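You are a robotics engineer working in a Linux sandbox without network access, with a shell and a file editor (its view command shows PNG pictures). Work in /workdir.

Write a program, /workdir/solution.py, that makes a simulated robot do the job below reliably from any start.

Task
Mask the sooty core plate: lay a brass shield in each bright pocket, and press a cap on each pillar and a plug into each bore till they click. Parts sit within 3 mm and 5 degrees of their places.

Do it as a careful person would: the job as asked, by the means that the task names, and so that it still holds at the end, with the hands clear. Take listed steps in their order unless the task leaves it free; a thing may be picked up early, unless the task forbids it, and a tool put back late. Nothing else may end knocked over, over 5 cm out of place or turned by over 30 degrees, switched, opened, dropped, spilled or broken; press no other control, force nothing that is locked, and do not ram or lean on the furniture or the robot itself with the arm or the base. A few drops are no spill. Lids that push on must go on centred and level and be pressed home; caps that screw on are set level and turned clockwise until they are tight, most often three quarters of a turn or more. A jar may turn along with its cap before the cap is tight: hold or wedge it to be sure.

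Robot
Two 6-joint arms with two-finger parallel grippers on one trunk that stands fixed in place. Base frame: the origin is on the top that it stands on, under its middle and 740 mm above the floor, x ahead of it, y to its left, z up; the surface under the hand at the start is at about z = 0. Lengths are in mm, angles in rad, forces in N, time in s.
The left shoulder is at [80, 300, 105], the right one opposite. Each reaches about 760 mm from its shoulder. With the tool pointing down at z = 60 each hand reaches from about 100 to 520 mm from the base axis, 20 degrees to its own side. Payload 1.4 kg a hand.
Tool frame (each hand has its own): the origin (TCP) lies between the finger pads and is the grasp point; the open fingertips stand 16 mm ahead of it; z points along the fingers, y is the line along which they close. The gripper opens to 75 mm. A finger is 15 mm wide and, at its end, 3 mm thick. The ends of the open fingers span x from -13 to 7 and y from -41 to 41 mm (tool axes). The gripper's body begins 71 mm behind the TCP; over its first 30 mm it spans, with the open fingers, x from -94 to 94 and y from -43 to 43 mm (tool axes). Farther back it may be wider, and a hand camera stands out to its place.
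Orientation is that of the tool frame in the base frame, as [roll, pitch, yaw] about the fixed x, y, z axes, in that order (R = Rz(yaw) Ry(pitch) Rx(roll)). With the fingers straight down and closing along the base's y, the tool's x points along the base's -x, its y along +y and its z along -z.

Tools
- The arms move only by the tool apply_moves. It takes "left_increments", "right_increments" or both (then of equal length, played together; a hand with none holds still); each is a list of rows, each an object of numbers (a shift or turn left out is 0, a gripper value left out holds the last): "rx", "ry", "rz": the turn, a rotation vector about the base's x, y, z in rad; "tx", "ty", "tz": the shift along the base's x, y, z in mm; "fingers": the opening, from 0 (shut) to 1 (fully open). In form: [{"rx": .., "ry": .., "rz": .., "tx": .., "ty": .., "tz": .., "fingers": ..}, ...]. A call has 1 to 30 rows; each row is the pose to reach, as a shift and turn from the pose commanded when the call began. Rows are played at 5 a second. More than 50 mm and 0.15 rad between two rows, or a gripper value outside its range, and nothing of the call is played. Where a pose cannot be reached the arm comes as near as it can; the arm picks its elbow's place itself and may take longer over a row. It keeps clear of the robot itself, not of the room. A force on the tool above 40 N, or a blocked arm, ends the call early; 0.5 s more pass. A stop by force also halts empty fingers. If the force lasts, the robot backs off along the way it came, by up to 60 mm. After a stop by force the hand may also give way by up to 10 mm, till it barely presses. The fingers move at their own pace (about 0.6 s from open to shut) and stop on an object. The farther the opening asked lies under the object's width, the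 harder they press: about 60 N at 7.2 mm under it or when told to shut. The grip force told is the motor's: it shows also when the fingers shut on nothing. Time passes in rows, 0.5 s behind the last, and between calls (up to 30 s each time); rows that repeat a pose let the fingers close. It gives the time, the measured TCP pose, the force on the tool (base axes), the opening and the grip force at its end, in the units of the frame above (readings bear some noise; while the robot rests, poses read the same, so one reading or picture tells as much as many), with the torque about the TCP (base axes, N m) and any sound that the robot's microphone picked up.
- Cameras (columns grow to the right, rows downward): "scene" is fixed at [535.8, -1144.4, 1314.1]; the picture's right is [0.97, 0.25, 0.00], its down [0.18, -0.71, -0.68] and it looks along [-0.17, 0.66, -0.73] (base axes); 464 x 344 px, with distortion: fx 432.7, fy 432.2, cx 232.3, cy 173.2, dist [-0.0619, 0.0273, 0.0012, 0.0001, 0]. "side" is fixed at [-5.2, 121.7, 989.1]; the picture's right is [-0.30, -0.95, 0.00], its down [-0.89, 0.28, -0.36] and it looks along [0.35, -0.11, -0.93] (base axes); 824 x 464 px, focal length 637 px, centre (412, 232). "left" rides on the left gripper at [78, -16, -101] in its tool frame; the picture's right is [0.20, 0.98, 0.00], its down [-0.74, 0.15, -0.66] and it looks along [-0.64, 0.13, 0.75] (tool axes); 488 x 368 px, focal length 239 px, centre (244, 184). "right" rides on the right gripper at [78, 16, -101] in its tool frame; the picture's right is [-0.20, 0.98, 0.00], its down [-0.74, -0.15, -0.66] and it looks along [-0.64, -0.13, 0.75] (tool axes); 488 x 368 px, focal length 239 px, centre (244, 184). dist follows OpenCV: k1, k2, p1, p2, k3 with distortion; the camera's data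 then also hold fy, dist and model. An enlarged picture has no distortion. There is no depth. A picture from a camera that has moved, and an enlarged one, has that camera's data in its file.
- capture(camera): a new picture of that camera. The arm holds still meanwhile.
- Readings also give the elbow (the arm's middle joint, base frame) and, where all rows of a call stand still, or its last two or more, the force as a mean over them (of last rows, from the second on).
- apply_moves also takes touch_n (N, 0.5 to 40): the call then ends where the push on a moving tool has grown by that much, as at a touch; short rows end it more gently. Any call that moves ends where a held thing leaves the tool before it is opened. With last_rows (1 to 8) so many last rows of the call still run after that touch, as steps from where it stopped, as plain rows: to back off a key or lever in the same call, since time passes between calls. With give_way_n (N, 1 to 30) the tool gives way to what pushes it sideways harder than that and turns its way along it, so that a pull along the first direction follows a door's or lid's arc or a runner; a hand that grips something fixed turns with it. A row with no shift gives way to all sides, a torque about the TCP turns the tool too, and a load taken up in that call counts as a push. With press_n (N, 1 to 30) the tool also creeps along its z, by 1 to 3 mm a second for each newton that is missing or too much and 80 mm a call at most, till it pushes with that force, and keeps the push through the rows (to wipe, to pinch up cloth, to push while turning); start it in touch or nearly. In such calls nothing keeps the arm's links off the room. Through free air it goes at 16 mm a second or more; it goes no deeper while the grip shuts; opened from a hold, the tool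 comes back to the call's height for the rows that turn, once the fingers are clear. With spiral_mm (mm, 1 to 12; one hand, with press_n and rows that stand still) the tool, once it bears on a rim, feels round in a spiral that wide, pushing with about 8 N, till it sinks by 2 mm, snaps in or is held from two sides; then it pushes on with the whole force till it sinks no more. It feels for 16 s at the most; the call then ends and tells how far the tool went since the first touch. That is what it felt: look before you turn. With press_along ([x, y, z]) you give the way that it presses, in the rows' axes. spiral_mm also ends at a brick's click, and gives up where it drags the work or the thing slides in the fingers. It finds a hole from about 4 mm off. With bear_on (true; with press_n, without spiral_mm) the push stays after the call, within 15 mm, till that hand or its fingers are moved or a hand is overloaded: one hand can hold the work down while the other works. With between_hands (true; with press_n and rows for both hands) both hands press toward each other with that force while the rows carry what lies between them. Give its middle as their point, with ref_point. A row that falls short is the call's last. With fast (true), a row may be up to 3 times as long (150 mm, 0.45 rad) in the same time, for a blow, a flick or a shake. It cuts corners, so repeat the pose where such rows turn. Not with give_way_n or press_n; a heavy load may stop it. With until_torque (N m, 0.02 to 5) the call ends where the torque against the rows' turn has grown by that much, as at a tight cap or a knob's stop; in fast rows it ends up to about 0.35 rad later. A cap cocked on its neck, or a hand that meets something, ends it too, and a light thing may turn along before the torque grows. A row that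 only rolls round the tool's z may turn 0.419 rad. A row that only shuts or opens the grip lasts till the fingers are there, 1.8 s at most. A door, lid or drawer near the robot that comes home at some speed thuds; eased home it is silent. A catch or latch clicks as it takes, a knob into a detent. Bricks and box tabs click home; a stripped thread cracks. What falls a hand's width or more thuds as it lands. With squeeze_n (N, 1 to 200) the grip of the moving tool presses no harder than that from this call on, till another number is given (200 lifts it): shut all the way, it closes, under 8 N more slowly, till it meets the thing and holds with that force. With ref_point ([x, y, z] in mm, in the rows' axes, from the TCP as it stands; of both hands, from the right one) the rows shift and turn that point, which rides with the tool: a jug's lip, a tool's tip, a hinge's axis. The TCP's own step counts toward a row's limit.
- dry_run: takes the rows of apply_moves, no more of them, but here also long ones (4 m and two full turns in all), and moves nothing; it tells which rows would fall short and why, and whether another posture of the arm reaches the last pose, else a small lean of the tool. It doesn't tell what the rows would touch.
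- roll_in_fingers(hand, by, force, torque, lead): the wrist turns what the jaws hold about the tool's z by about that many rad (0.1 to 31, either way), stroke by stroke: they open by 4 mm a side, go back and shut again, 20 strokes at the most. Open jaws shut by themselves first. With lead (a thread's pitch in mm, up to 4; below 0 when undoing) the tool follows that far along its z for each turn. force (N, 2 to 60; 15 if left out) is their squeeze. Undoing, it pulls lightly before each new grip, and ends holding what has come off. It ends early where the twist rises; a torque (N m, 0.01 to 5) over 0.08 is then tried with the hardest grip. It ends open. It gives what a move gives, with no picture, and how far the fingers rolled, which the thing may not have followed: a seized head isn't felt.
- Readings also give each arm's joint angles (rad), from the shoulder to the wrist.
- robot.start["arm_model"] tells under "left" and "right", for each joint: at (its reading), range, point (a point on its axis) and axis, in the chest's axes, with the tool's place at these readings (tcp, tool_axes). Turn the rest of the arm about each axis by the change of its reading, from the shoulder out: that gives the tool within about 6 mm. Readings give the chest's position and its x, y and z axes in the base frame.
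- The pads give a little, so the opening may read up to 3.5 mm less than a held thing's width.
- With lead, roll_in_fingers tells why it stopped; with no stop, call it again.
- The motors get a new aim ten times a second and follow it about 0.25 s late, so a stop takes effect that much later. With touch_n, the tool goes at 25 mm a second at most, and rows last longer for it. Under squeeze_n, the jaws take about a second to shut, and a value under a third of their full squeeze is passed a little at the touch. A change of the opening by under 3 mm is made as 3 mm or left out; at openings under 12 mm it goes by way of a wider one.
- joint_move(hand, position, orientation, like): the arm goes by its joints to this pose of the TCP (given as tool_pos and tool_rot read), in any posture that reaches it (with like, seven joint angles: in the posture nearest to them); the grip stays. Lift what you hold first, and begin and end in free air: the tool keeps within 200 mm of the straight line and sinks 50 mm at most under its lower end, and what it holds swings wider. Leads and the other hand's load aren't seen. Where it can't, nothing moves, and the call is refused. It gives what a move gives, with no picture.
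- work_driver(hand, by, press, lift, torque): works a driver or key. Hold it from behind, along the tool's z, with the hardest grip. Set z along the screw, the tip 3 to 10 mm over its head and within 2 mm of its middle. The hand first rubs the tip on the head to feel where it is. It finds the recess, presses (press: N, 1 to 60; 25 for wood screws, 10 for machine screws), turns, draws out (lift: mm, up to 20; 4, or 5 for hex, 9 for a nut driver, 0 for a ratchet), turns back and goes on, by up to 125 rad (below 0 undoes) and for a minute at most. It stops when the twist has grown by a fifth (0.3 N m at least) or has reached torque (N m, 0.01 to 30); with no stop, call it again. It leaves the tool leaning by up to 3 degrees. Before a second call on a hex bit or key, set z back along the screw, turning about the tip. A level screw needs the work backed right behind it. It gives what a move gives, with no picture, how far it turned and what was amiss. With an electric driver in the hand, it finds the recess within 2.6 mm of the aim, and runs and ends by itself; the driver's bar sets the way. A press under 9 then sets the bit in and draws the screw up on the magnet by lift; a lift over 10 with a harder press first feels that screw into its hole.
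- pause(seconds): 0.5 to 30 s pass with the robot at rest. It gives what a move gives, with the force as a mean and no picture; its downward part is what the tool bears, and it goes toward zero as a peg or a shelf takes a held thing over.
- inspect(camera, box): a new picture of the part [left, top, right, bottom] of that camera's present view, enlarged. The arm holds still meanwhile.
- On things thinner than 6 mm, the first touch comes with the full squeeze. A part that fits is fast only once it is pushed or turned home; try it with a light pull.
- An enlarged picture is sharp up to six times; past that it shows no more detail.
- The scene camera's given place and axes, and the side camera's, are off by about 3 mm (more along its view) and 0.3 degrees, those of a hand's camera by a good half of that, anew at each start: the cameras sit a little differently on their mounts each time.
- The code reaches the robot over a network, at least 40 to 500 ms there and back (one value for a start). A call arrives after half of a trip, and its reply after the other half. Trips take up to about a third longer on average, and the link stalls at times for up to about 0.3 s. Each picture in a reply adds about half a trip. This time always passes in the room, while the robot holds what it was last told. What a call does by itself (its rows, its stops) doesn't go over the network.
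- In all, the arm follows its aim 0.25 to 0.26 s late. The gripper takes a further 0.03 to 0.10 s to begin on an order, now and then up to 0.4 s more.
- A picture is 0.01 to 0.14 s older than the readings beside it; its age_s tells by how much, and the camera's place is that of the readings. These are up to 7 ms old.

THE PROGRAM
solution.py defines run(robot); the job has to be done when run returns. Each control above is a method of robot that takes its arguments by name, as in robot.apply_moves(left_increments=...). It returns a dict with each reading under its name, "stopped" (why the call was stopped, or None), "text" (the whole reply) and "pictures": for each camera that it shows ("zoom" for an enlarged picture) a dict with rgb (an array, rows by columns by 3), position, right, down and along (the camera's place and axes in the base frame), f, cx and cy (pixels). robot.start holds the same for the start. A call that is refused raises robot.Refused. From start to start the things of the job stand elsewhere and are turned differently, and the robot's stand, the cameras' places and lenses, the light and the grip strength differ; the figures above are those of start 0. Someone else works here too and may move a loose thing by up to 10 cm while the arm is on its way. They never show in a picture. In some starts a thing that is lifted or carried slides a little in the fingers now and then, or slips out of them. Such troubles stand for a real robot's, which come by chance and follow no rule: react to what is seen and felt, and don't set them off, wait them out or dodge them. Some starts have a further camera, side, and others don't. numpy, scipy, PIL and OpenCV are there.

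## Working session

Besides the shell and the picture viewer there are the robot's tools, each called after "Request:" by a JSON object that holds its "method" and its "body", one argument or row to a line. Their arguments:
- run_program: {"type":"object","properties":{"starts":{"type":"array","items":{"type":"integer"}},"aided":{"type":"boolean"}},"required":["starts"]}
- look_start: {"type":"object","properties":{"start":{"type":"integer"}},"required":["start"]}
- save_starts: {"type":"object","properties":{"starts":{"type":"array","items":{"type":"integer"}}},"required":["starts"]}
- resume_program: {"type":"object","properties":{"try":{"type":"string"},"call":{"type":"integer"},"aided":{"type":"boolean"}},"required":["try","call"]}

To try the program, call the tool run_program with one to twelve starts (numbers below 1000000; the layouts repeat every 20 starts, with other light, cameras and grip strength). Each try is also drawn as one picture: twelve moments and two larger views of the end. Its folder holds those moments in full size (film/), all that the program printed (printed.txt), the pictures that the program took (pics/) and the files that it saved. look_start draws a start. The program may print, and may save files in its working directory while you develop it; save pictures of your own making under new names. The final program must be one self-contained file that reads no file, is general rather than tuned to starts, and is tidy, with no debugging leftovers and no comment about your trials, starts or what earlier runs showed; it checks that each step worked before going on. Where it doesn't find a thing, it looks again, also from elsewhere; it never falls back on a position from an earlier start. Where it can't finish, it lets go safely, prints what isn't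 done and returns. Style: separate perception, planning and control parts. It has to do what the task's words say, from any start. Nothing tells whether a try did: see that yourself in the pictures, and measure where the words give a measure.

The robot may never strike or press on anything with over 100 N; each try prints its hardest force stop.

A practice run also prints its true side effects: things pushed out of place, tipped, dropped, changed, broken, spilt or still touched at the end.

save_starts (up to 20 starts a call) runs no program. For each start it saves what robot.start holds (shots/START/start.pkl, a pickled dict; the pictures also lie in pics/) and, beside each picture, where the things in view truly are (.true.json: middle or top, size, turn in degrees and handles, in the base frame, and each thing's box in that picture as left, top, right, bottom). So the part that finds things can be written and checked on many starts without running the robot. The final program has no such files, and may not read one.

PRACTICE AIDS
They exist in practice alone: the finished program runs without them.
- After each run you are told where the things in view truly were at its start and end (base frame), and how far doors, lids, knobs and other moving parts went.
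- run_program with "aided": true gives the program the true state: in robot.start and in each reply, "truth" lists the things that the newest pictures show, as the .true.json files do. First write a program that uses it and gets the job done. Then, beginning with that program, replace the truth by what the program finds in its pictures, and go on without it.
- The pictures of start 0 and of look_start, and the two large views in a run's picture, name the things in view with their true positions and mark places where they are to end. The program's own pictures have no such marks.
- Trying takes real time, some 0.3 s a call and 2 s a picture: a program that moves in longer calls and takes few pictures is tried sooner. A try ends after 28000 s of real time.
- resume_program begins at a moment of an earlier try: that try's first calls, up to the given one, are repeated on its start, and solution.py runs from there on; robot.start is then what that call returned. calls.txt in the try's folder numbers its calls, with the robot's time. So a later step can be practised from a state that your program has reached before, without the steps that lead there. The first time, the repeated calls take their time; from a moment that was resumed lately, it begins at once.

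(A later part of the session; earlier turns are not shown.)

```bash
cd /workdir; cat src/70_arm.py src/80_work.py
```

```text
# ----------------------------------------------------------------------------
# Control: one arm with its gripper and its camera
# ----------------------------------------------------------------------------

FULL_GAP = 75.0


class Trouble(Exception):
    """A step did not work; the job takes a new look and goes on."""


class Link:
    """The robot's controls, with the newest readings."""

    def __init__(self, robot):
        self.robot, self.readings = robot, robot.start

    def call(self, control, **arguments):
        try:
            reply = getattr(self.robot, control)(**arguments)
        except self.robot.Refused as refusal:
            raise Trouble(f"{control} was refused: {refusal}") from refusal
        if "left_tool_pos" in reply:
            self.readings = reply
        return reply


class Arm:
    """Moves an arm joint by joint.  Each joint is a spring toward its aim, with friction and play."""

    STIFFNESS = np.array([80.0, 80.0, 80.0, 10.0, 10.0, 10.0]) * 1e3
    # How far an aim has to lead (rad) before its joint moves: without load, and for each N m.
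    FRICTION = np.array([4.0, 3.0, 7.0, 8.5, 8.5, 6.5]) * 1e-3
    FRICTION_BY_LOAD = np.array([0.0, 1.3, 0.0, 0.0, 0.0, 0.0]) * 1e-3
    BACKLASH = 4.6e-3

    def __init__(self, link, hand):
        self.link, self.hand = link, hand
        self.aim, self.play = None, np.zeros(6)
        camera = Picture(link.readings["pictures"][hand]).told_pose
        self.calibration = Calibration(hand, inverse(self.read_pose) @ camera, np.eye(4))
        self.correction = np.eye(4)
        self.load, self.cast = None, np.zeros(2)

    def read(self, name):
        return self.link.readings[f"{self.hand}_{name}"]

    @property
    def read_pose(self):
        return pose(Rotation.from_euler("xyz", self.read("tool_rot")).as_matrix(), self.read("tool_pos"))

    @property
    def q(self):
        q = joints_for(self.hand, self.read_pose)
        return np.delete(self.read("joint angles"), 2) if np.isnan(q).any() else q

    @property
    def gap(self):
        return self.read("finger_gap")

    @property
    def tool(self):
        """Where the tool truly is, in the work frame."""
        return self.correction @ self.calibration.tool(self.q, self.play)

    @property
    def held(self):
        """The load, placed in the work frame."""
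        return replace(self.load, place=self.tool @ self.load.place)

    def readings_for(self, tool):
        goal = inverse(self.correction) @ tool
        ahead = self.calibration.readings_for(goal, self.play) - self.q
        return self.calibration.readings_for(goal, np.clip(self.play + 2 * ahead / self.BACKLASH, -1.0, 1.0))

    def friction(self, q):
        return self.FRICTION + self.FRICTION_BY_LOAD * abs(gravity_torques(self.hand, q))

    def rates(self, point):
        """How a point of the hand (tool frame) shifts and turns in the work frame with each joint."""
        tool, points, axes = chain(self.hand, self.q)
        rates = np.concatenate([np.cross(axes, carry(tool, point[None]) - points), axes], 1).T
        return np.kron(np.eye(2), self.calibration.base[:3, :3]) @ rates

    def anchor(self):
        """Command the present pose outright, so that the aim from which rows count is known."""
        aim = self.q
        tool = forward(self.hand, aim)
        self.link.call("joint_move", hand=self.hand, position=tool[:3, 3].tolist(),
                       orientation=Rotation.from_matrix(tool[:3, :3]).as_euler("xyz").tolist(),
                       like=list(self.read("joint angles")))
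        self.aim = aim

    def spaced(self, start, end, pace):
        """Joint angles from start (left out) to end, close enough together for rows."""
        count = 1
        while True:
            steps = np.linspace(start, end, count + 1)
            poses = forward(self.hand, steps)
            sizes = np.array([difference(b, a) for a, b in zip(poses, poses[1:])]).reshape(-1, 2, 3)
            excess = (np.linalg.norm(sizes, axis=2) / (45.0 * pace, 0.13 * pace)).max()
            if not excess > 1.0:
                return steps[1:]
            count = int(np.ceil(count * excess))

    def send(self, corners, gap=None, pace=1.0, hold=0, **options):
        """Lead the joints' aims through these corners."""
        if self.aim is None:
            self.anchor()
        corners = [self.aim, *np.clip(corners, JOINT_LOW + 0.005, JOINT_HIGH - 0.005)]
        aims = np.vstack([self.spaced(a, b, pace) for a, b in zip(corners, corners[1:])] + corners[-1:] * hold)
        fingers = {} if gap is None else {"fingers": float(np.clip(gap / FULL_GAP, 0.0, 1.0))}
        for first in range(0, len(aims), 30):
            start, batch = forward(self.hand, self.aim), aims[first:first + 30]
            rows = [dict(zip(("tx", "ty", "tz", "rx", "ry", "rz"), difference(aim, start).tolist()), **fingers)
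                    for aim in forward(self.hand, batch)]
            reply = self.link.call("apply_moves", **{f"{self.hand}_increments": rows}, **options)
            if reply["stopped"]:
                self.aim = self.q if "now the measured one" in reply["stopped"] else None
                raise Trouble(f"the {self.hand} arm {reply['stopped']}")
            self.aim = batch[-1]
        return reply

    def follow(self, corners, gap=None, pace=1.0, hold=0, lead=1.0):
        """Move through these joint readings, each aim leading by so many times its joint's friction."""
        before = last = self.q
        aims, sense = [], None
        for corner in corners:
            if np.isnan(corner).any():
                raise Trouble(f"the {self.hand} arm cannot reach there")
            if abs(corner - last).max() < 1e-5:
                continue
            new = np.clip((corner - last) / 7e-4, -1.0, 1.0)
            if abs(corner - last).max() > 0.02 and (sense is None or abs(new - sense).max() > 0.5):
                aims.append(last + lead * new * self.friction(last))
            aims.append(corner + lead * new * self.friction(corner))
            self.play = np.clip(self.play + 2 * (last - before) / self.BACKLASH, -1.0, 1.0)
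            before, last, sense = last, corner, new
        reply = self.send(aims or [last], gap, pace, hold)
        self.play = np.clip(self.play + 2 * (self.q - before) / self.BACKLASH, -1.0, 1.0)
        return reply

    def glide(self, goal, gap=None, pace=0.25):
        """Move the tool along a straight line."""
        start = self.tool
        step = difference(goal, start)
        count = int(np.linalg.norm(step[:3]) / (40.0 * pace) + np.linalg.norm(step[3:]) / 0.1) + 1
        corners = np.array([self.readings_for(nudged(start, step * (i + 1) / count)) for i in range(count)])
        corners = np.clip(corners[~np.isnan(corners).any(1)], JOINT_LOW + 0.02, JOINT_HIGH - 0.02)
        return self.follow(corners, gap, max(pace, 0.5), hold=1)

    def home_in(self, goal, point, tolerance, swing=(0.02, 0.02, 0.03), tries=12):
        """Bring a point of the hand (tool frame) to where the goal pose puts it; tolerances are per axis."""
        at = pose(np.eye(3), point)
        tolerance = np.concatenate([np.broadcast_to(tolerance, 3), swing])
        lead = 0.8
        for _ in range(tries):
            miss = difference(goal @ at, self.tool @ at) / tolerance
            if max(np.linalg.norm(miss[:2]), *abs(miss[2:])) < 1.0:
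                return True
            before, step = self.q, self.small_step(self.rates(point) / tolerance[:, None], miss)
            self.follow([before + step], lead=lead)
            lead = min(lead + 0.15, 1.3) if (self.q - before) @ step < 0.4 * step @ step else 0.8
        return False

    @staticmethod
    def small_step(rates, miss):
        """Joint changes that mend a small miss.  Every joint that moves adds scatter, so few are used."""
        best = (np.inf, None)
        for used in list(np.ndindex(*6 * [2]))[1:]:
            chosen = rates * used
            step = np.linalg.solve(chosen.T @ chosen + np.eye(6) / 0.04**2, chosen.T @ miss)
            cost = np.sum((miss - rates @ step) ** 2) + np.sum((chosen * 1e-3) ** 2) + np.sum((step / 0.04) ** 2)
            if cost < best[0]:
                best = (cost, step)
        return best[1]

    def push(self, point, force):
        """Exert a force (N, work frame) at a point of the hand (tool frame) until the next move."""
        q, rates = self.q, self.rates(point)
        motion = np.linalg.lstsq(rates, np.concatenate([unit(force), np.zeros(3)]), rcond=None)[0]
        lead = rates[:3].T @ force / self.STIFFNESS + np.tanh(motion / 1e-3) * self.friction(q)
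        return self.send([q + lead], pace=0.15, hold=2)

    def relax(self):
        """Take all push off the joints."""
        return self.send([self.q], pace=0.4, hold=1)

    def set_fingers(self, gap, **options):
        return self.send([self.q], gap, hold=1, **options)

    def capture(self):
        return Picture(self.link.call("capture", camera=self.hand)["pictures"][self.hand], self.cast)

    def enlarge(self, wide, pixel, half):
        """An enlarged picture round a pixel; `half` is half its height in the wide picture's pixels."""
        half = np.clip(half, wide.size[1] / 12, wide.size[1] / 2.2) * wide.size / wide.size[1]
        middle = np.clip(pixel + 0.5, half, wide.size - half)
        box = [float(value) for value in (*(middle - half), *(middle + half))]
        return Picture(self.link.call("inspect", camera=self.hand, box=box)["pictures"]["zoom"], self.cast)
# ----------------------------------------------------------------------------
# Control: moving about and looking
# ----------------------------------------------------------------------------


def trace(*words):
    pass


class Workplace:
    """Both arms with what they know of the board."""

    def __init__(self, robot):
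        self.link = Link(robot)
        self.arms = [Arm(self.link, hand) for hand in SIDE]
        self.scene, self.coverage = Scene(), Coverage()
        self.working, self.last_views = None, {}
        self.chance = np.random.default_rng(0)

    def space(self, arm, apart_from=None):
        return Space(arm.hand, arm.calibration.base, self.scene.others(apart_from))

    def travel(self, arm, q, gap=None):
        """Take an arm to a posture, with the other one out of its way."""
        if self.working not in (None, arm):
            self.rest(self.working)
        self.working, arm.correction = arm, np.eye(4)
        spheres = hand_spheres(arm.hand, max(arm.gap, gap or 0.0), arm.load)
        path = plan_path(arm.calibration, self.space(arm), spheres, arm.q, q)
        arm.follow(path, gap, 0.9 if arm.load is None else 0.6, hold=1)
        trace("travel", arm.hand, 1e3 * (arm.q - q))

    def rest(self, arm):
        self.working = None
        self.travel(arm, RESTING_JOINTS)
        self.working = None

    def in_hand(self, arm, camera):
        """The solids that ride with a hand whose camera is there."""
        tool = camera @ inverse(arm.calibration.seat)
        held = [] if arm.load is None else replace(arm.load, place=tool @ arm.load.place).solids
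        return hand_solids(tool, arm.gap), held

    def look(self, arm, focus=None, size=120.0):
        """Take a picture and place its camera by the fixture, with an enlargement round the focus."""
        calibration, q = arm.calibration, arm.q
        guess, doubt = calibration.expected_camera(q, arm.play)
        pictures = [arm.capture()]
        if focus is not None:
            half = size * pictures[0].f / np.linalg.norm(focus - guess[:3, 3])
            pictures.append(arm.enlarge(pictures[0], pictures[0].project(guess, focus), half))
        parts = self.scene.solids()
        for reach in (30,) if len(calibration.sightings) < 3 else (6, 16):
            fit = fit_camera(pictures, guess, 4 * doubt, lambda camera: sum(self.in_hand(arm, camera), parts),
                             self.scene.filled(), reach=reach)
            if fit.share > 0.55 and fit.matched > 50:
                calibration.learn(q, arm.play, fit)
                guess = fit.camera
                break
        trace("look", arm.hand, fit.share, fit.matched, difference(fit.camera @ inverse(calibration.seat), calibration.tool(q, arm.play))[:3])
        arm.correction = guess @ inverse(calibration.tool(q, arm.play) @ calibration.seat)
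        return View(pictures[0], guess, sum(self.in_hand(arm, guess), []))

    def close_up(self, arm, view, point, radius, screens):
        half = (radius + 8.0) * view.scale_at(point)
        return View(arm.enlarge(view.picture, view.project(point), half), view.camera, screens)

    def observe(self, arm, view):
        """Bring the scene up to date with a view."""
        scene = self.scene
        scene.drop_vanished(view)
        self.coverage.note(view)
        self.last_views[arm] = view
        for colour in dict.fromkeys(kind.colour for kind in KINDS):
            for pixel in colour_patches(view, colour, scene.solids() + self.in_hand(arm, view.camera)[1])[:4]:
                kinds = [kind for kind in scene.missing() if kind.colour == colour]
                if kinds and view.in_the_open(pixel):
                    part = self.identify(arm, view, kinds, view.point_at(pixel, BOARD_TOP + 13.0))
                    if part is not None:
                        scene.note(part)

    def identify(self, arm, view, kinds, spot):
        """The part of one of these kinds that an enlargement shows at a spot, or None."""
        guess = Part(kinds[0], resting(kinds[0], np.eye(3), spot))
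        screens = view.screens + self.scene.screens_before(guess, view.eye)
        near = self.close_up(arm, view, spot, 1.4 * max(kind.radius for kind in kinds), screens)
        mask = self.scene.mask_for(guess, near)
        part = recognise(kinds, near, mask, near.project(spot))
        agreement = overlap(part, near, mask)
        trace("identify", part.kind.name, part.middle, np.degrees(part.tilt), part.share, agreement, part.end_known)
        return grounded(part, near) if part.share > 0.35 and agreement > 0.7 else None

    def find_fixture(self, arm):
        """Look down from well above till the board and the plate are found."""
        side, calibration = SIDE[arm.hand], arm.calibration
        if self.working not in (None, arm):
            self.rest(self.working)
        self.working = arm
        for target, heading, lean in (((320, 60), -0.6, 0.35), ((320, 0), -1.2, 0.35), ((400, 100), -0.2, 0.45),
                                      ((230, 0), -0.9, 0.2), ((350, -80), -0.9, 0.55), ((300, 150), -0.4, 0.25)):
            axes = tool_axes(side * heading, lean)
            origin = np.array([target[0], side * target[1], 0.0]) - axes @ (calibration.seat[:3, 3] + 400.0 * sight_line(arm.hand))
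            q = np.clip(joints_for(arm.hand, pose(axes, origin)), JOINT_LOW + 0.05, JOINT_HIGH - 0.05)
            arm.follow([raised(arm.hand, arm.q, 30.0), q], 0.0, hold=1)
            wide = arm.capture()
            wide.cast = arm.cast = board_hue(wide)
            pictures = [wide, arm.enlarge(wide, wide.size * (0.5, 0.3), wide.size[1] / 3.5)]
            fit, sureness = first_camera_fit(pictures, arm.read_pose, arm.gap)
            trace("fixture", arm.hand, fit.share, fit.matched, sureness)
            if fit.share > 0.6 and sureness > 40:
                offset = fit.camera @ inverse(wide.told_pose)
                axes = rot(2, np.arctan2(offset[1, 0], offset[0, 0]))
                calibration.told_base = pose(axes, (fit.camera[:3, 3] - axes @ wide.told_pose[:3, 3]) * (1.0, 1.0, 0.0))
                calibration.learn(arm.q, arm.play, fit)
                self.observe(arm, View(wide, fit.camera, self.in_hand(arm, fit.camera)[0]))
                return
        raise Trouble(f"the {arm.hand} camera did not find the plate")

    def calibrate(self, arm):
        """Look at the plate from postures as unlike as can be."""
        calibration = arm.calibration
        own_side = np.sign(carry(calibration.base, shoulder(arm.hand)[None])[0, 1])
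        for turn_number in range(6):
            if len(calibration.sightings) >= 4:
                break
            target = np.array([0.0, 60.0 * own_side, PLATE_TOP])
            q, cameras = viewpoints(calibration, self.space(arm), [target], (340.0, 300.0) if turn_number < 2 else (260.0, 300.0))
            tried = np.array([sighting.q for sighting in calibration.sightings] + [arm.q])
            novelty = np.linalg.norm((q[:, None] - tried) * (1.0, 1.0, 1.0, 1.0, 1.5, 0.6), axis=2).min(1)
            steep = unit(cameras[:, :3, 3] - target)[:, 2] > 0.68
            self.travel(arm, q[np.argmax(np.minimum(novelty, 0.8) + steep - 0.1 * abs(q - arm.q).max(1))], 0.0)
            self.observe(arm, self.look(arm, target))

    def look_round(self):
        """Take one look at where missing parts are most likely to be."""
        coverage, choices = self.coverage, []
        for arm in self.arms:
            q, cameras = viewpoints(arm.calibration, self.space(arm), coverage.best_spots(3), (300.0,))
            for posture, camera in list(zip(q, cameras))[::2]:
                worth = coverage.worth[coverage.shown(self.last_views[arm], camera)].sum()
                choices.append((worth / (1.0 + 0.15 * (arm is not self.working) + 0.1 * abs(posture - arm.q).max()), arm, posture))
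        if not choices:
            coverage.worth *= coverage.usual
            return
        _, arm, q = max(choices, key=lambda choice: choice[0])
        self.travel(arm, q, 0.0)
        self.observe(arm, self.look(arm))

    def go_and_view(self, part, merit):
        """Take a camera to the best viewpoint near a part; `merit` rates directions from the part."""
        choices = []
        for arm in self.arms:
            space = self.space(arm, part)
            q, cameras = viewpoints(arm.calibration, self.space(arm), [part.middle], (190.0, 250.0, 320.0))
            if len(q):
                sight = cameras[:, :3, 3] - part.middle
                scores = (merit(unit(sight)) + 2.0 * in_plain_sight(space, cameras[:, :3, 3], part.middle)
                          - np.linalg.norm(sight, axis=1) / 500.0 - 0.1 * abs(q - arm.q).max(1)
                          - 0.3 * (arm is not self.working) + 0.15 * self.chance.random(len(q)))
                choices.append((scores.max(), arm, q[np.argmax(scores)]))
        if not choices:
            raise Trouble(f"no camera gets near the {part.kind.name}")
        _, arm, q = max(choices, key=lambda choice: choice[0])
        self.travel(arm, q, 0.0)
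        return arm, self.look(arm)

    def find_again(self, arm, view, part):
        """Fit a known part anew.  If it is not there any more, the scene is brought up to date and None given."""
        screens = view.screens + self.scene.screens_before(part, view.eye)
        near = self.close_up(arm, view, part.middle, part.kind.radius + 4.0, screens)
        mask, seat = self.scene.mask_for(part, near), seat_near(part)
        found = fit_part(part, [near], doubt_of(4.0, 0.15), 4.0)
        if seat is not None:
            found = max(found, fit_on_seat(part.kind, seat, near, mask),
                        key=lambda fit: fit.share + overlap(fit, near, mask) + 0.08 * (fit is not found))
        agreement = overlap(found, near, mask)
        trace("again", part.kind.name, found.middle - part.middle, np.degrees(found.tilt), found.share, agreement)
        self.scene.forget(part)
        if found.share > 0.35 and agreement > 0.75:
            found = grounded(with_mouth_checked(found, near) if part.kind.mouth else found, near)
            self.scene.note(found)
            return found
        self.coverage.lost_near(part.middle)
        self.observe(arm, view)
        return None

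    def tell_ends_apart(self, part):
        """Look along a cap to see at which end its mouth is."""
        arm, view = self.go_and_view(part, lambda sight: 3.0 * np.minimum(abs(sight @ part.place[:3, 2]), 0.7))
        self.find_again(arm, view, part)
```

```bash
cd /workdir; cat src/85_skills.py src/90_job.py devtail.py build.sh dev.py pv.py tt.py
```

```text
# ----------------------------------------------------------------------------
# Control: picking, putting and pressing
# ----------------------------------------------------------------------------

SQUEEZE = 30.0
PRESS_FORCES = (8.0, 14.0, 20.0, 26.0, 32.0)


def centred_in_fingers(place, kind, grip):
    """A part's place in the tool frame once the closing fingers have squared it up."""
    axis, endwise = place[:3, 2], grip.width == kind.height
    axes = turned_onto(place[:3, :3], axis * ((0.0, 1.0, 0.0) if endwise else (1.0, 0.0, 1.0)))
    point = kind.middle if endwise else kind.grip
    return pose(axes, carry(place, point[None])[0] * (1.0, 0.0, 1.0) - axes @ point)


def is_home(part):
    seat = seat_near(part)
    return seat is not None and part.place[2, 3] - seat[2] < 1.6 and part.tilt < 0.08


class Handling(Workplace):
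    """The workplace with the skills that handle parts."""

    def __init__(self, robot):
        super().__init__(robot)
        self.taken_from = None

    def arm_of(self, hand):
        return self.arms[list(SIDE).index(hand)]

    def hover(self, arm, tool, height, gap=None):
        arm.correction = np.eye(4)
        self.travel(arm, arm.readings_for(shifted(tool, height * UP)), gap)

    def rise(self, arm, height):
        arm.glide(shifted(arm.tool, height * UP), pace=0.4)

    def see_load(self, arm, view, loose=False):
        """Measure how the load sits in the fingers."""
        tool = view.camera @ inverse(arm.calibration.seat)
        guess = replace(arm.load, place=tool @ arm.load.place)
        near = self.close_up(arm, view, guess.middle, guess.kind.radius + 2.0, hand_solids(tool, arm.gap))
        mask = self.scene.mask_for(guess, near)
        for shift, swing, reach in ((1.0, 0.04, 2.5), (2.5, 0.1, 3.5), (6.0, 0.3, 8.0))[loose:]:
            spin = 0.05 * np.outer(*2 * [guess.place[:3, 2]])
            doubt = doubt_of((shift, 1.0, shift), (0.01, swing, 0.01), tool[:3, :3]) + np.pad(spin**2, (3, 0))
            found = fit_part(guess, [near], doubt, reach)
            agreement = overlap(found, near, mask)
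            trace("load", (found.middle - guess.middle) @ tool[:3, :3], np.degrees(turn_vector(found.place[:3, :3] @ guess.place[:3, :3].T)) @ tool[:3, :3], found.share, agreement, "gap", arm.gap)
            if found.share > 0.45 and agreement > 0.8:
                arm.load = replace(found, place=inverse(tool) @ found.place)
                return
        raise Trouble(f"the {guess.kind.name} does not show in the fingers as it should")

    def pick(self, transfer):
        arm, part, kind = self.arm_of(transfer.hand), transfer.part, transfer.part.kind
        self.hover(arm, transfer.pick, HOVER, transfer.grip.gap)
        found = self.find_again(arm, self.look(arm), part)
        if found is None:
            raise Trouble(f"the {kind.name} is not where it was")
        planned = transfer.pick @ inverse(transfer.hold)
        axes = turned_onto(planned[:3, :3], levelled(found)[:3, 2])
        if kind.oblong:
            axes = min(spins_of(kind, levelled(found))[:, :3, :3], key=lambda spun: abs(spun - axes).sum())
        place = pose(axes, found.grip - axes @ kind.grip)
        grasp = clear_of_ground(kind, place) @ transfer.hold
        change = difference(grasp, transfer.pick)
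        if np.linalg.norm(change[:3]) > 8.0 or np.linalg.norm(change[3:]) > 0.2:
            raise Trouble(f"the {kind.name} lies otherwise than was thought")
        arm.glide(shifted(grasp, 12.0 * UP))
        arm.home_in(shifted(grasp, 12.0 * UP), PINCH, (2.0, 2.0, 5.0), (0.04, 0.04, 0.04), tries=4)
        arm.glide(shifted(grasp, 1.0 * UP))
        ok = arm.home_in(grasp, PINCH, (1.3, 1.3, 1.3), tries=8)
        trace("at grasp", ok, difference(grasp, arm.tool))
        if np.linalg.norm(difference(grasp, arm.tool)[:3]) > 4.0:
            raise Trouble(f"the fingers did not get down beside the {kind.name}")
        self.scene.forget(found)
        self.coverage.lost_near(found.middle)
        arm.set_fingers(0.0, squeeze_n=SQUEEZE)
        trace("shut", arm.gap, arm.read("finger_force"))
        if not -4.0 < arm.gap - transfer.grip.width < 2.5:
            arm.set_fingers(transfer.grip.gap)
            raise Trouble(f"the fingers did not get hold of the {kind.name}")
        arm.load = replace(found, place=centred_in_fingers(inverse(arm.tool) @ place, kind, transfer.grip))
        self.taken_from = arm.tool
        self.rise(arm, HOVER)
        self.see_load(arm, self.look(arm), loose=True)

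    def pose_to_put(self, arm, transfer, position):
        """The tool pose nearest to the planned one that suits the load as it really sits.

        `position` gives the load's place for its axes.
        """
        kind, planned = arm.load.kind, transfer.put @ inverse(transfer.hold)
        choices, space = [], self.space(arm)
        for mending in (1.0, 0.5, 0.0):
            axes = transfer.put[:3, :3] @ arm.load.place[:3, :3]
            wanted = planned[:3, :3] if kind.oblong else turned_onto(axes, planned[:3, 2])
            wrong = turn_vector(wanted @ axes.T)
            for swing in (0.0,) if kind.oblong else (0.0, 0.13, -0.13, 0.26, -0.26):
                tool = position(rot(2, swing) @ turn(mending * wrong) @ axes) @ inverse(arm.load.place)
                cost = pose_costs(arm.calibration, space, tool[None], transfer.grip.gap, 20.0)[0]
                left = (1.0 - mending) * np.linalg.norm(wrong)
                choices.append((cost + abs(swing) + (left / 0.05) ** 2 if left < 0.12 else np.inf, tool))
        cost, tool = min(choices, key=lambda choice: choice[0])
        if not np.isfinite(cost):
            raise Trouble(f"the {kind.name} sits too far askew in the fingers")
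        return tool

    def let_go(self, arm, gap):
        """Open the fingers, draw back and note where the part has come to rest."""
        arm.relax()
        part, arm.load = arm.held, None
        arm.set_fingers(gap)
        if seat_near(part) is None:
            axes = part.place[:3, :3]
            axes = turned_onto(axes, UP if part.tilt < 0.6 else unit(axes[:, 2] * (1.0, 1.0, 0.01)))
            foot_down = part.place[:3, 3] if part.tilt < 0.6 else part.middle
            part = replace(part, place=resting(part.kind, axes, foot_down))
        self.scene.note(part)
        self.rise(arm, HOVER)
        return self.find_again(arm, self.look(arm), part)

    def put_down(self, arm, transfer):
        spot = carry(transfer.put @ inverse(transfer.hold), arm.load.kind.middle[None])[0]

        def position(axes):
            return clear_of_ground(arm.load.kind, resting(arm.load.kind, axes, spot))

        self.hover(arm, self.pose_to_put(arm, transfer, position), HOVER)
        self.see_load(arm, self.look(arm))
        tool = self.pose_to_put(arm, transfer, position)
        tool = resting(arm.load.kind, (tool @ arm.load.place)[:3, :3], spot) @ inverse(arm.load.place)
        arm.glide(shifted(tool, 3.0 * UP))
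        arm.home_in(shifted(tool, 3.0 * UP), PINCH, (4.0, 4.0, 2.0), tries=4)
        arm.glide(shifted(tool, -1.5 * UP), pace=0.1)
        trace("down", difference(tool, arm.tool))
        self.let_go(arm, transfer.grip.gap)

    def put_back(self, arm):
        """Put the load back where it was taken."""
        self.rise(arm, 20.0)
        self.hover(arm, self.taken_from, HOVER)
        arm.glide(self.taken_from)
        self.let_go(arm, arm.gap + 2 * SIDE_ROOM)

    def put_on_seat(self, arm, transfer):
        kind, seat = arm.load.kind, transfer.seat

        def over(height):
            tool = self.pose_to_put(arm, transfer, lambda axes: pose(axes, seat + kind.release * UP))
            return shifted(tool, (height - kind.release) * UP)

        def offset():
            return arm.held.place[:3, 3] - seat

        def measure():
            self.see_load(arm, self.look(arm, seat + (kind.entry + 10.0) * UP, 70.0))
            trace("over seat", offset(), np.degrees(arm.held.tilt))

        aside = 0.8 if kind.clicks else 0.4
        swing = (0.02, 0.02, 0.006 if kind.oblong else 0.05)
        self.hover(arm, over(kind.entry), SEAT_HOVER)
        for _ in range(4):
            measure()
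            arm.glide(over(kind.entry + 3.0))
            for _ in range(3):
                arm.home_in(over(kind.entry + 2.0), arm.load.place[:3, 3], (aside, aside, 1.2), swing)
                measure()
                if np.linalg.norm(offset()[:2]) < 1.5 * aside:
                    break
            arm.home_in(over(kind.entry - 3.0), arm.load.place[:3, 3], (aside + 0.3, aside + 0.3, 1.2), swing)
            trace("entered", offset(), np.degrees(arm.held.tilt), np.array(arm.read("force")))
            if offset()[2] < kind.entry - 1.5:
                arm.glide(over(kind.release - 2.0))
                trace("sunk", offset(), np.degrees(arm.held.tilt), np.array(arm.read("force")))
                if offset()[2] < (kind.entry + kind.release) / 2:
                    return self.let_go(arm, transfer.grip.gap)
            arm.relax()
            arm.glide(over(kind.entry + 8.0))
        raise Trouble(f"the {kind.name} does not go onto its seat")

    def transfer(self, transfer):
        arm = self.arm_of(transfer.hand)
        self.pick(transfer)
        if transfer.seat is None:
            self.put_down(arm, transfer)
        else:
            self.put_on_seat(arm, transfer)

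    def press(self, hand, tool, part):
        """Press a part that stands on its seat with the shut fingertips, harder and harder till it clicks."""
        arm, name = self.arm_of(hand), part.kind.name
        self.hover(arm, tool, 20.0, 0.0)
        part = self.find_again(arm, self.look(arm, part.top, 70.0), part)
        if part is None or seat_near(part) is None:
            raise Trouble(f"the {name} is not on its seat")
        tool = pose(tool[:3, :3], part.top - tool[:3, :3] @ FINGERTIPS)
        arm.glide(shifted(tool, 5.0 * UP))
        arm.home_in(shifted(tool, 4.0 * UP), FINGERTIPS, (1.0, 1.0, 2.0))
        arm.glide(shifted(tool, -2.0 * UP))
        clicked = False
        for force in PRESS_FORCES:
            clicked = bool(arm.push(FINGERTIPS, -force * UP).get("heard"))
            tips = carry(arm.tool, FINGERTIPS[None])[0] - seat_near(part) - part.kind.height * UP
            trace("press", force, tips, np.array(arm.read("force")), clicked)
            if clicked or np.linalg.norm(tips[:2]) > part.kind.grip_radius - 4.0:
                break
        arm.relax()
        self.rise(arm, 25.0)
        found = self.find_again(arm, self.look(arm, part.top, 70.0), part)
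        trace("pressed", None if found is None else found.place[:3, 3] - seat_near(part))
        if found is None or not is_home(found):
            raise Trouble(f"the {name} has not gone home")
        found.home = True
# ----------------------------------------------------------------------------
# The job
# ----------------------------------------------------------------------------

STAGES = (KINDS[:2], KINDS[2:4], KINDS[4:])


class Job(Handling):
    """Works through the shields, the caps and the plugs, one checked step at a time."""

    def __init__(self, robot):
        super().__init__(robot)
        self.setbacks = 0

    def scatter(self, shape):
        """Noise on the planner's costs, so that a step that failed is tried in another way."""
        return 0.4 * self.setbacks * self.chance.random(shape)

    @property
    def calibrations(self):
        return [arm.calibration for arm in self.arms]

    def left_to_do(self, kind):
        return len(kind.seats) - sum(part.home for part in self.scene.of_kind(kind))

    def search(self, kinds):
        for _ in range(10):
            if not any(kind in kinds for kind in self.scene.missing()):
                return
            trace("search")
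            self.look_round()

    def advance(self, kind):
        """Take one step with a part of this kind.  False if there is none to take."""
        parts = [part for part in self.scene.of_kind(kind) if not part.home]
        for part in parts:
            if not kind.clicks and is_home(part):
                part.home = True
                return True
            if not part.end_known:
                self.tell_ends_apart(part)
                return True
            if kind.clicks and seat_near(part) is not None:
                cost, hand, tool = plan_press(self.calibrations, self.scene, part, self.scatter)
                if np.isfinite(cost):
                    trace("PRESS", kind.name, hand, cost, np.degrees(np.arcsin(-tool[2, 0])))
                    self.press(hand, tool, part)
                    return True
        taken = [seat_near(part) for part in self.scene.of_kind(kind) if part.home]
        seats = [seat for seat in kind.seats if not any(seat is other for other in taken)]
        transfer = plan_transfer(self.calibrations, self.scene, parts, seats, self.scatter) if parts else None
        if transfer is not None:
            trace("TRANSFER", kind.name, transfer.hand, transfer.cost, "from", transfer.part.middle, np.degrees(transfer.part.tilt), "lean", np.degrees(np.arcsin(-transfer.pick[2, 0])), np.degrees(np.arcsin(-transfer.put[2, 0])), "to", transfer.seat, transfer.put[:3, 3], "endwise" * bool(transfer.grip.cost))
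            self.transfer(transfer)
        return transfer is not None

    def step(self):
        """Take the next step of the job.  False if there is none to take."""
        for kinds in STAGES:
            self.search(kinds)
            if any(self.advance(kind) for kind in kinds if self.left_to_do(kind)):
                return True
        return False

    def recover(self):
        """After a step that failed: empty the hand, get clear and look again."""
        arm = self.working
        if arm is None:
            return
        arm.relax()
        if arm.load is not None and arm.gap < arm.load.kind.grip_radius:
            self.coverage.lost_near(arm.held.middle)
            arm.load = None
        if arm.load is not None:
            self.put_back(arm)
        else:
            self.rise(arm, 30.0)
        self.observe(arm, self.look(arm))

    def do(self):
        for arm in self.arms:
            self.find_fixture(arm)
            self.calibrate(arm)
        self.search(KINDS)
        troubled = False
        for _ in range(120):
            try:
                if troubled:
                    self.recover()
                troubled, undone = False, sum(map(self.left_to_do, KINDS))
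                if not self.step():
                    break
                self.setbacks *= sum(map(self.left_to_do, KINDS)) >= undone
            except Trouble as trouble:
                trace("TROUBLE", trouble)
                troubled, self.setbacks = True, self.setbacks + 1
                if self.setbacks > 6:
                    break
        if self.working is not None:
            self.rest(self.working)


def run(robot):
    job = Job(robot)
    job.do()
    undone = [f"{job.left_to_do(kind)} x {kind.name}" for kind in KINDS if job.left_to_do(kind)]
    print("Not done: " + ", ".join(undone) if undone else "All ten parts are seated.")


# ---- development only ----
import pickle, time, traceback
np.set_printoptions(precision=2, suppress=True, linewidth=220)
LOG = []; TR = open('trace.txt', 'w'); ROB = None
class Rec:
    def __init__(s, r):
        s.Refused = r.Refused; s.r = r; s.start = r.start; s.n = 0; s.pic = 0; s.t = r.start.get('time_s', 0); s.start0 = r.start; s.last_truth = r.start.get('truth'); s.keep(('start', {}, r.start))
    def keep(s, e):
        n, k, r = e; r = dict(r)
        if r.get('pictures'): r['pictures'] = {c: {a: b for a, b in p.items() if a != 'rgb'} for c, p in r['pictures'].items()}
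        r.pop('arm_model', None); LOG.append((n, k, r))
    def __getattr__(s, name):
        def f(**k):
            r = getattr(s.r, name)(**k); s.n += 1; s.keep((name, k, r)); s.t = r.get('time_s', s.t)
            if r.get('pictures'): s.pic += 1
            if r.get('truth'): s.last_truth = r['truth']
            extra = [l for l in r['text'].split('\n') if not l.startswith(('left_', 'right_', 'chest', 'time_s', 'truth')) and 'joints allow' not in l]
            if name not in ('capture', 'inspect') and (r['stopped'] or any(extra)): trace('  reply', r['stopped'], ' / '.join(extra)[:400])
            return r
        return f
def trace(*w):
    o = ' '.join(f'{x:.2f}' if isinstance(x, (float, np.floating)) else str(x) for x in w)
    TR.write(f'[{ROB.n} p{ROB.pic} t{ROB.t:.0f}] {o}\n'); TR.flush()
_run = globals().get('run')
def run(robot):
    global ROB
    ROB = Rec(robot)
    try: globals().get('experiment', _run)(ROB)
    except Exception: trace(traceback.format_exc()); print(traceback.format_exc()[-600:])
    finally: pickle.dump(LOG, open('log.pkl', 'wb')); pickle.dump(FITS, open('fits.pkl', 'wb')); print('cpu', round(time.process_time()))

FITS = []; _fit = fit_part
def fit_part(guess, views, doubt, reach=3.0):
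    import sys
    r = _fit(guess, views, doubt, reach); who = sys._getframe(1).f_code.co_name; v = views[0]
    if who in ('see_load', 'find_again') and not (FITS and FITS[-1]['call'] == ROB.n):
        FITS.append(dict(who=who, call=ROB.n, pic=ROB.pic, kind=guess.kind.name, guess=guess.place, found=r.place, share=r.share, camera=v.camera, f=v.picture.f, centre=v.picture.centre, cast=v.picture.cast, screens=[(s.corners.astype(np.float32), s.planes.astype(np.float32)) for s in v.screens], truth=ROB.last_truth, doubt=doubt))
    return r
#!/bin/bash
# usage: build.sh [experiment files]
cd /workdir; (for f in src/[0-9]*.py; do cat $f; echo; echo; done; cat devtail.py; [ -n "$1" ] && cat "$@") > solution.py; python -m py_compile solution.py
import glob,pickle,time,sys
for _f in sorted(glob.glob('/workdir/src/[0-9]*.py')): exec(compile(open(_f).read(),_f,'exec'))
from mont import mont
np.set_printoptions(precision=3,suppress=True,linewidth=200)
def load(run): return pickle.load(open(glob.glob(f'/workdir/runs/{run}*')[0]+'/log.pkl','rb'))
def toolpose(r,h): return pose(Rotation.from_euler('xyz',r[h+'_tool_rot']).as_matrix(),r[h+'_tool_pos'])
def draw(pic,camera,edges,s=1,match=True,im=None):
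    if im is None: im=cv2.resize(pic.rgb[...,::-1].astype(np.uint8),None,fx=s,fy=s,interpolation=cv2.INTER_CUBIC)
    e,n,m,c=match_edges(pic,camera,edges,3)
    for uv,mm,cc in zip(pic.project(camera,e.points),m,c):
        col=(0,255,0) if abs(mm)<1 and cc>.3 else (0,0,255)
        cv2.circle(im,tuple((((uv+.5)*s-.5)*16).round().astype(int).tolist()),10,col,-1,cv2.LINE_AA,4)
    return im
import os
def pic_files(run):
    F=sorted(glob.glob(glob.glob(f'/workdir/runs/{run}')[0]+'/pics/*.png'),key=lambda f:int(os.path.basename(f).split('_')[0]))
    return [None]+[f for f in F if not os.path.basename(f).startswith('000_')]
def fits_of(run):
    F=pic_files(run); out=pickle.load(open(glob.glob(f'/workdir/runs/{run}')[0]+'/fits.pkl','rb'))
    for d in out: d['file']=F[d['pic']]
    return out
def view_of(d):
    c=d['camera']; p=Picture(dict(rgb=cv2.imread(d['file'])[...,::-1],f=d['f'],cx=d['centre'][0]+.5,cy=d['centre'][1]+.5,right=c[:3,0],down=c[:3,1],along=c[:3,2],position=c[:3,3]),d['cast'])
    return View(p,c,[Convex(a,b) for a,b in d['screens']])
KIND={k.name:k for k in KINDS}
import sys,glob,cv2,os
from mont import mont
run=glob.glob(f'runs/{sys.argv[1]}')[0]
F=sorted(glob.glob(f'{run}/pics/*.png'),key=lambda f:int(os.path.basename(f).split('_')[0]))[3:]
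ims=[]
for n in sys.argv[2:]:
    im=cv2.imread(F[int(n)]); im=cv2.resize(im,(488,368),interpolation=cv2.INTER_AREA); cv2.putText(im,n,(4,16),0,.6,(0,255,255),2); ims.append(im)
mont(ims,3)
import pickle,sys,glob,numpy as np
L=pickle.load(open(glob.glob(f'runs/{sys.argv[1]}')[0]+'/log.pkl','rb')); name=sys.argv[2]
seen=[]
for i,(n,k,r) in enumerate(L):
    for t in r.get('truth') or []:
        if name in t['name']:
            c=np.array(t['centre'])
            if c[2]<48 and all(np.linalg.norm(c-s)>5 for s in seen): seen.append(c); print(i,n,t['name'],c,t.get('tilt'))
```

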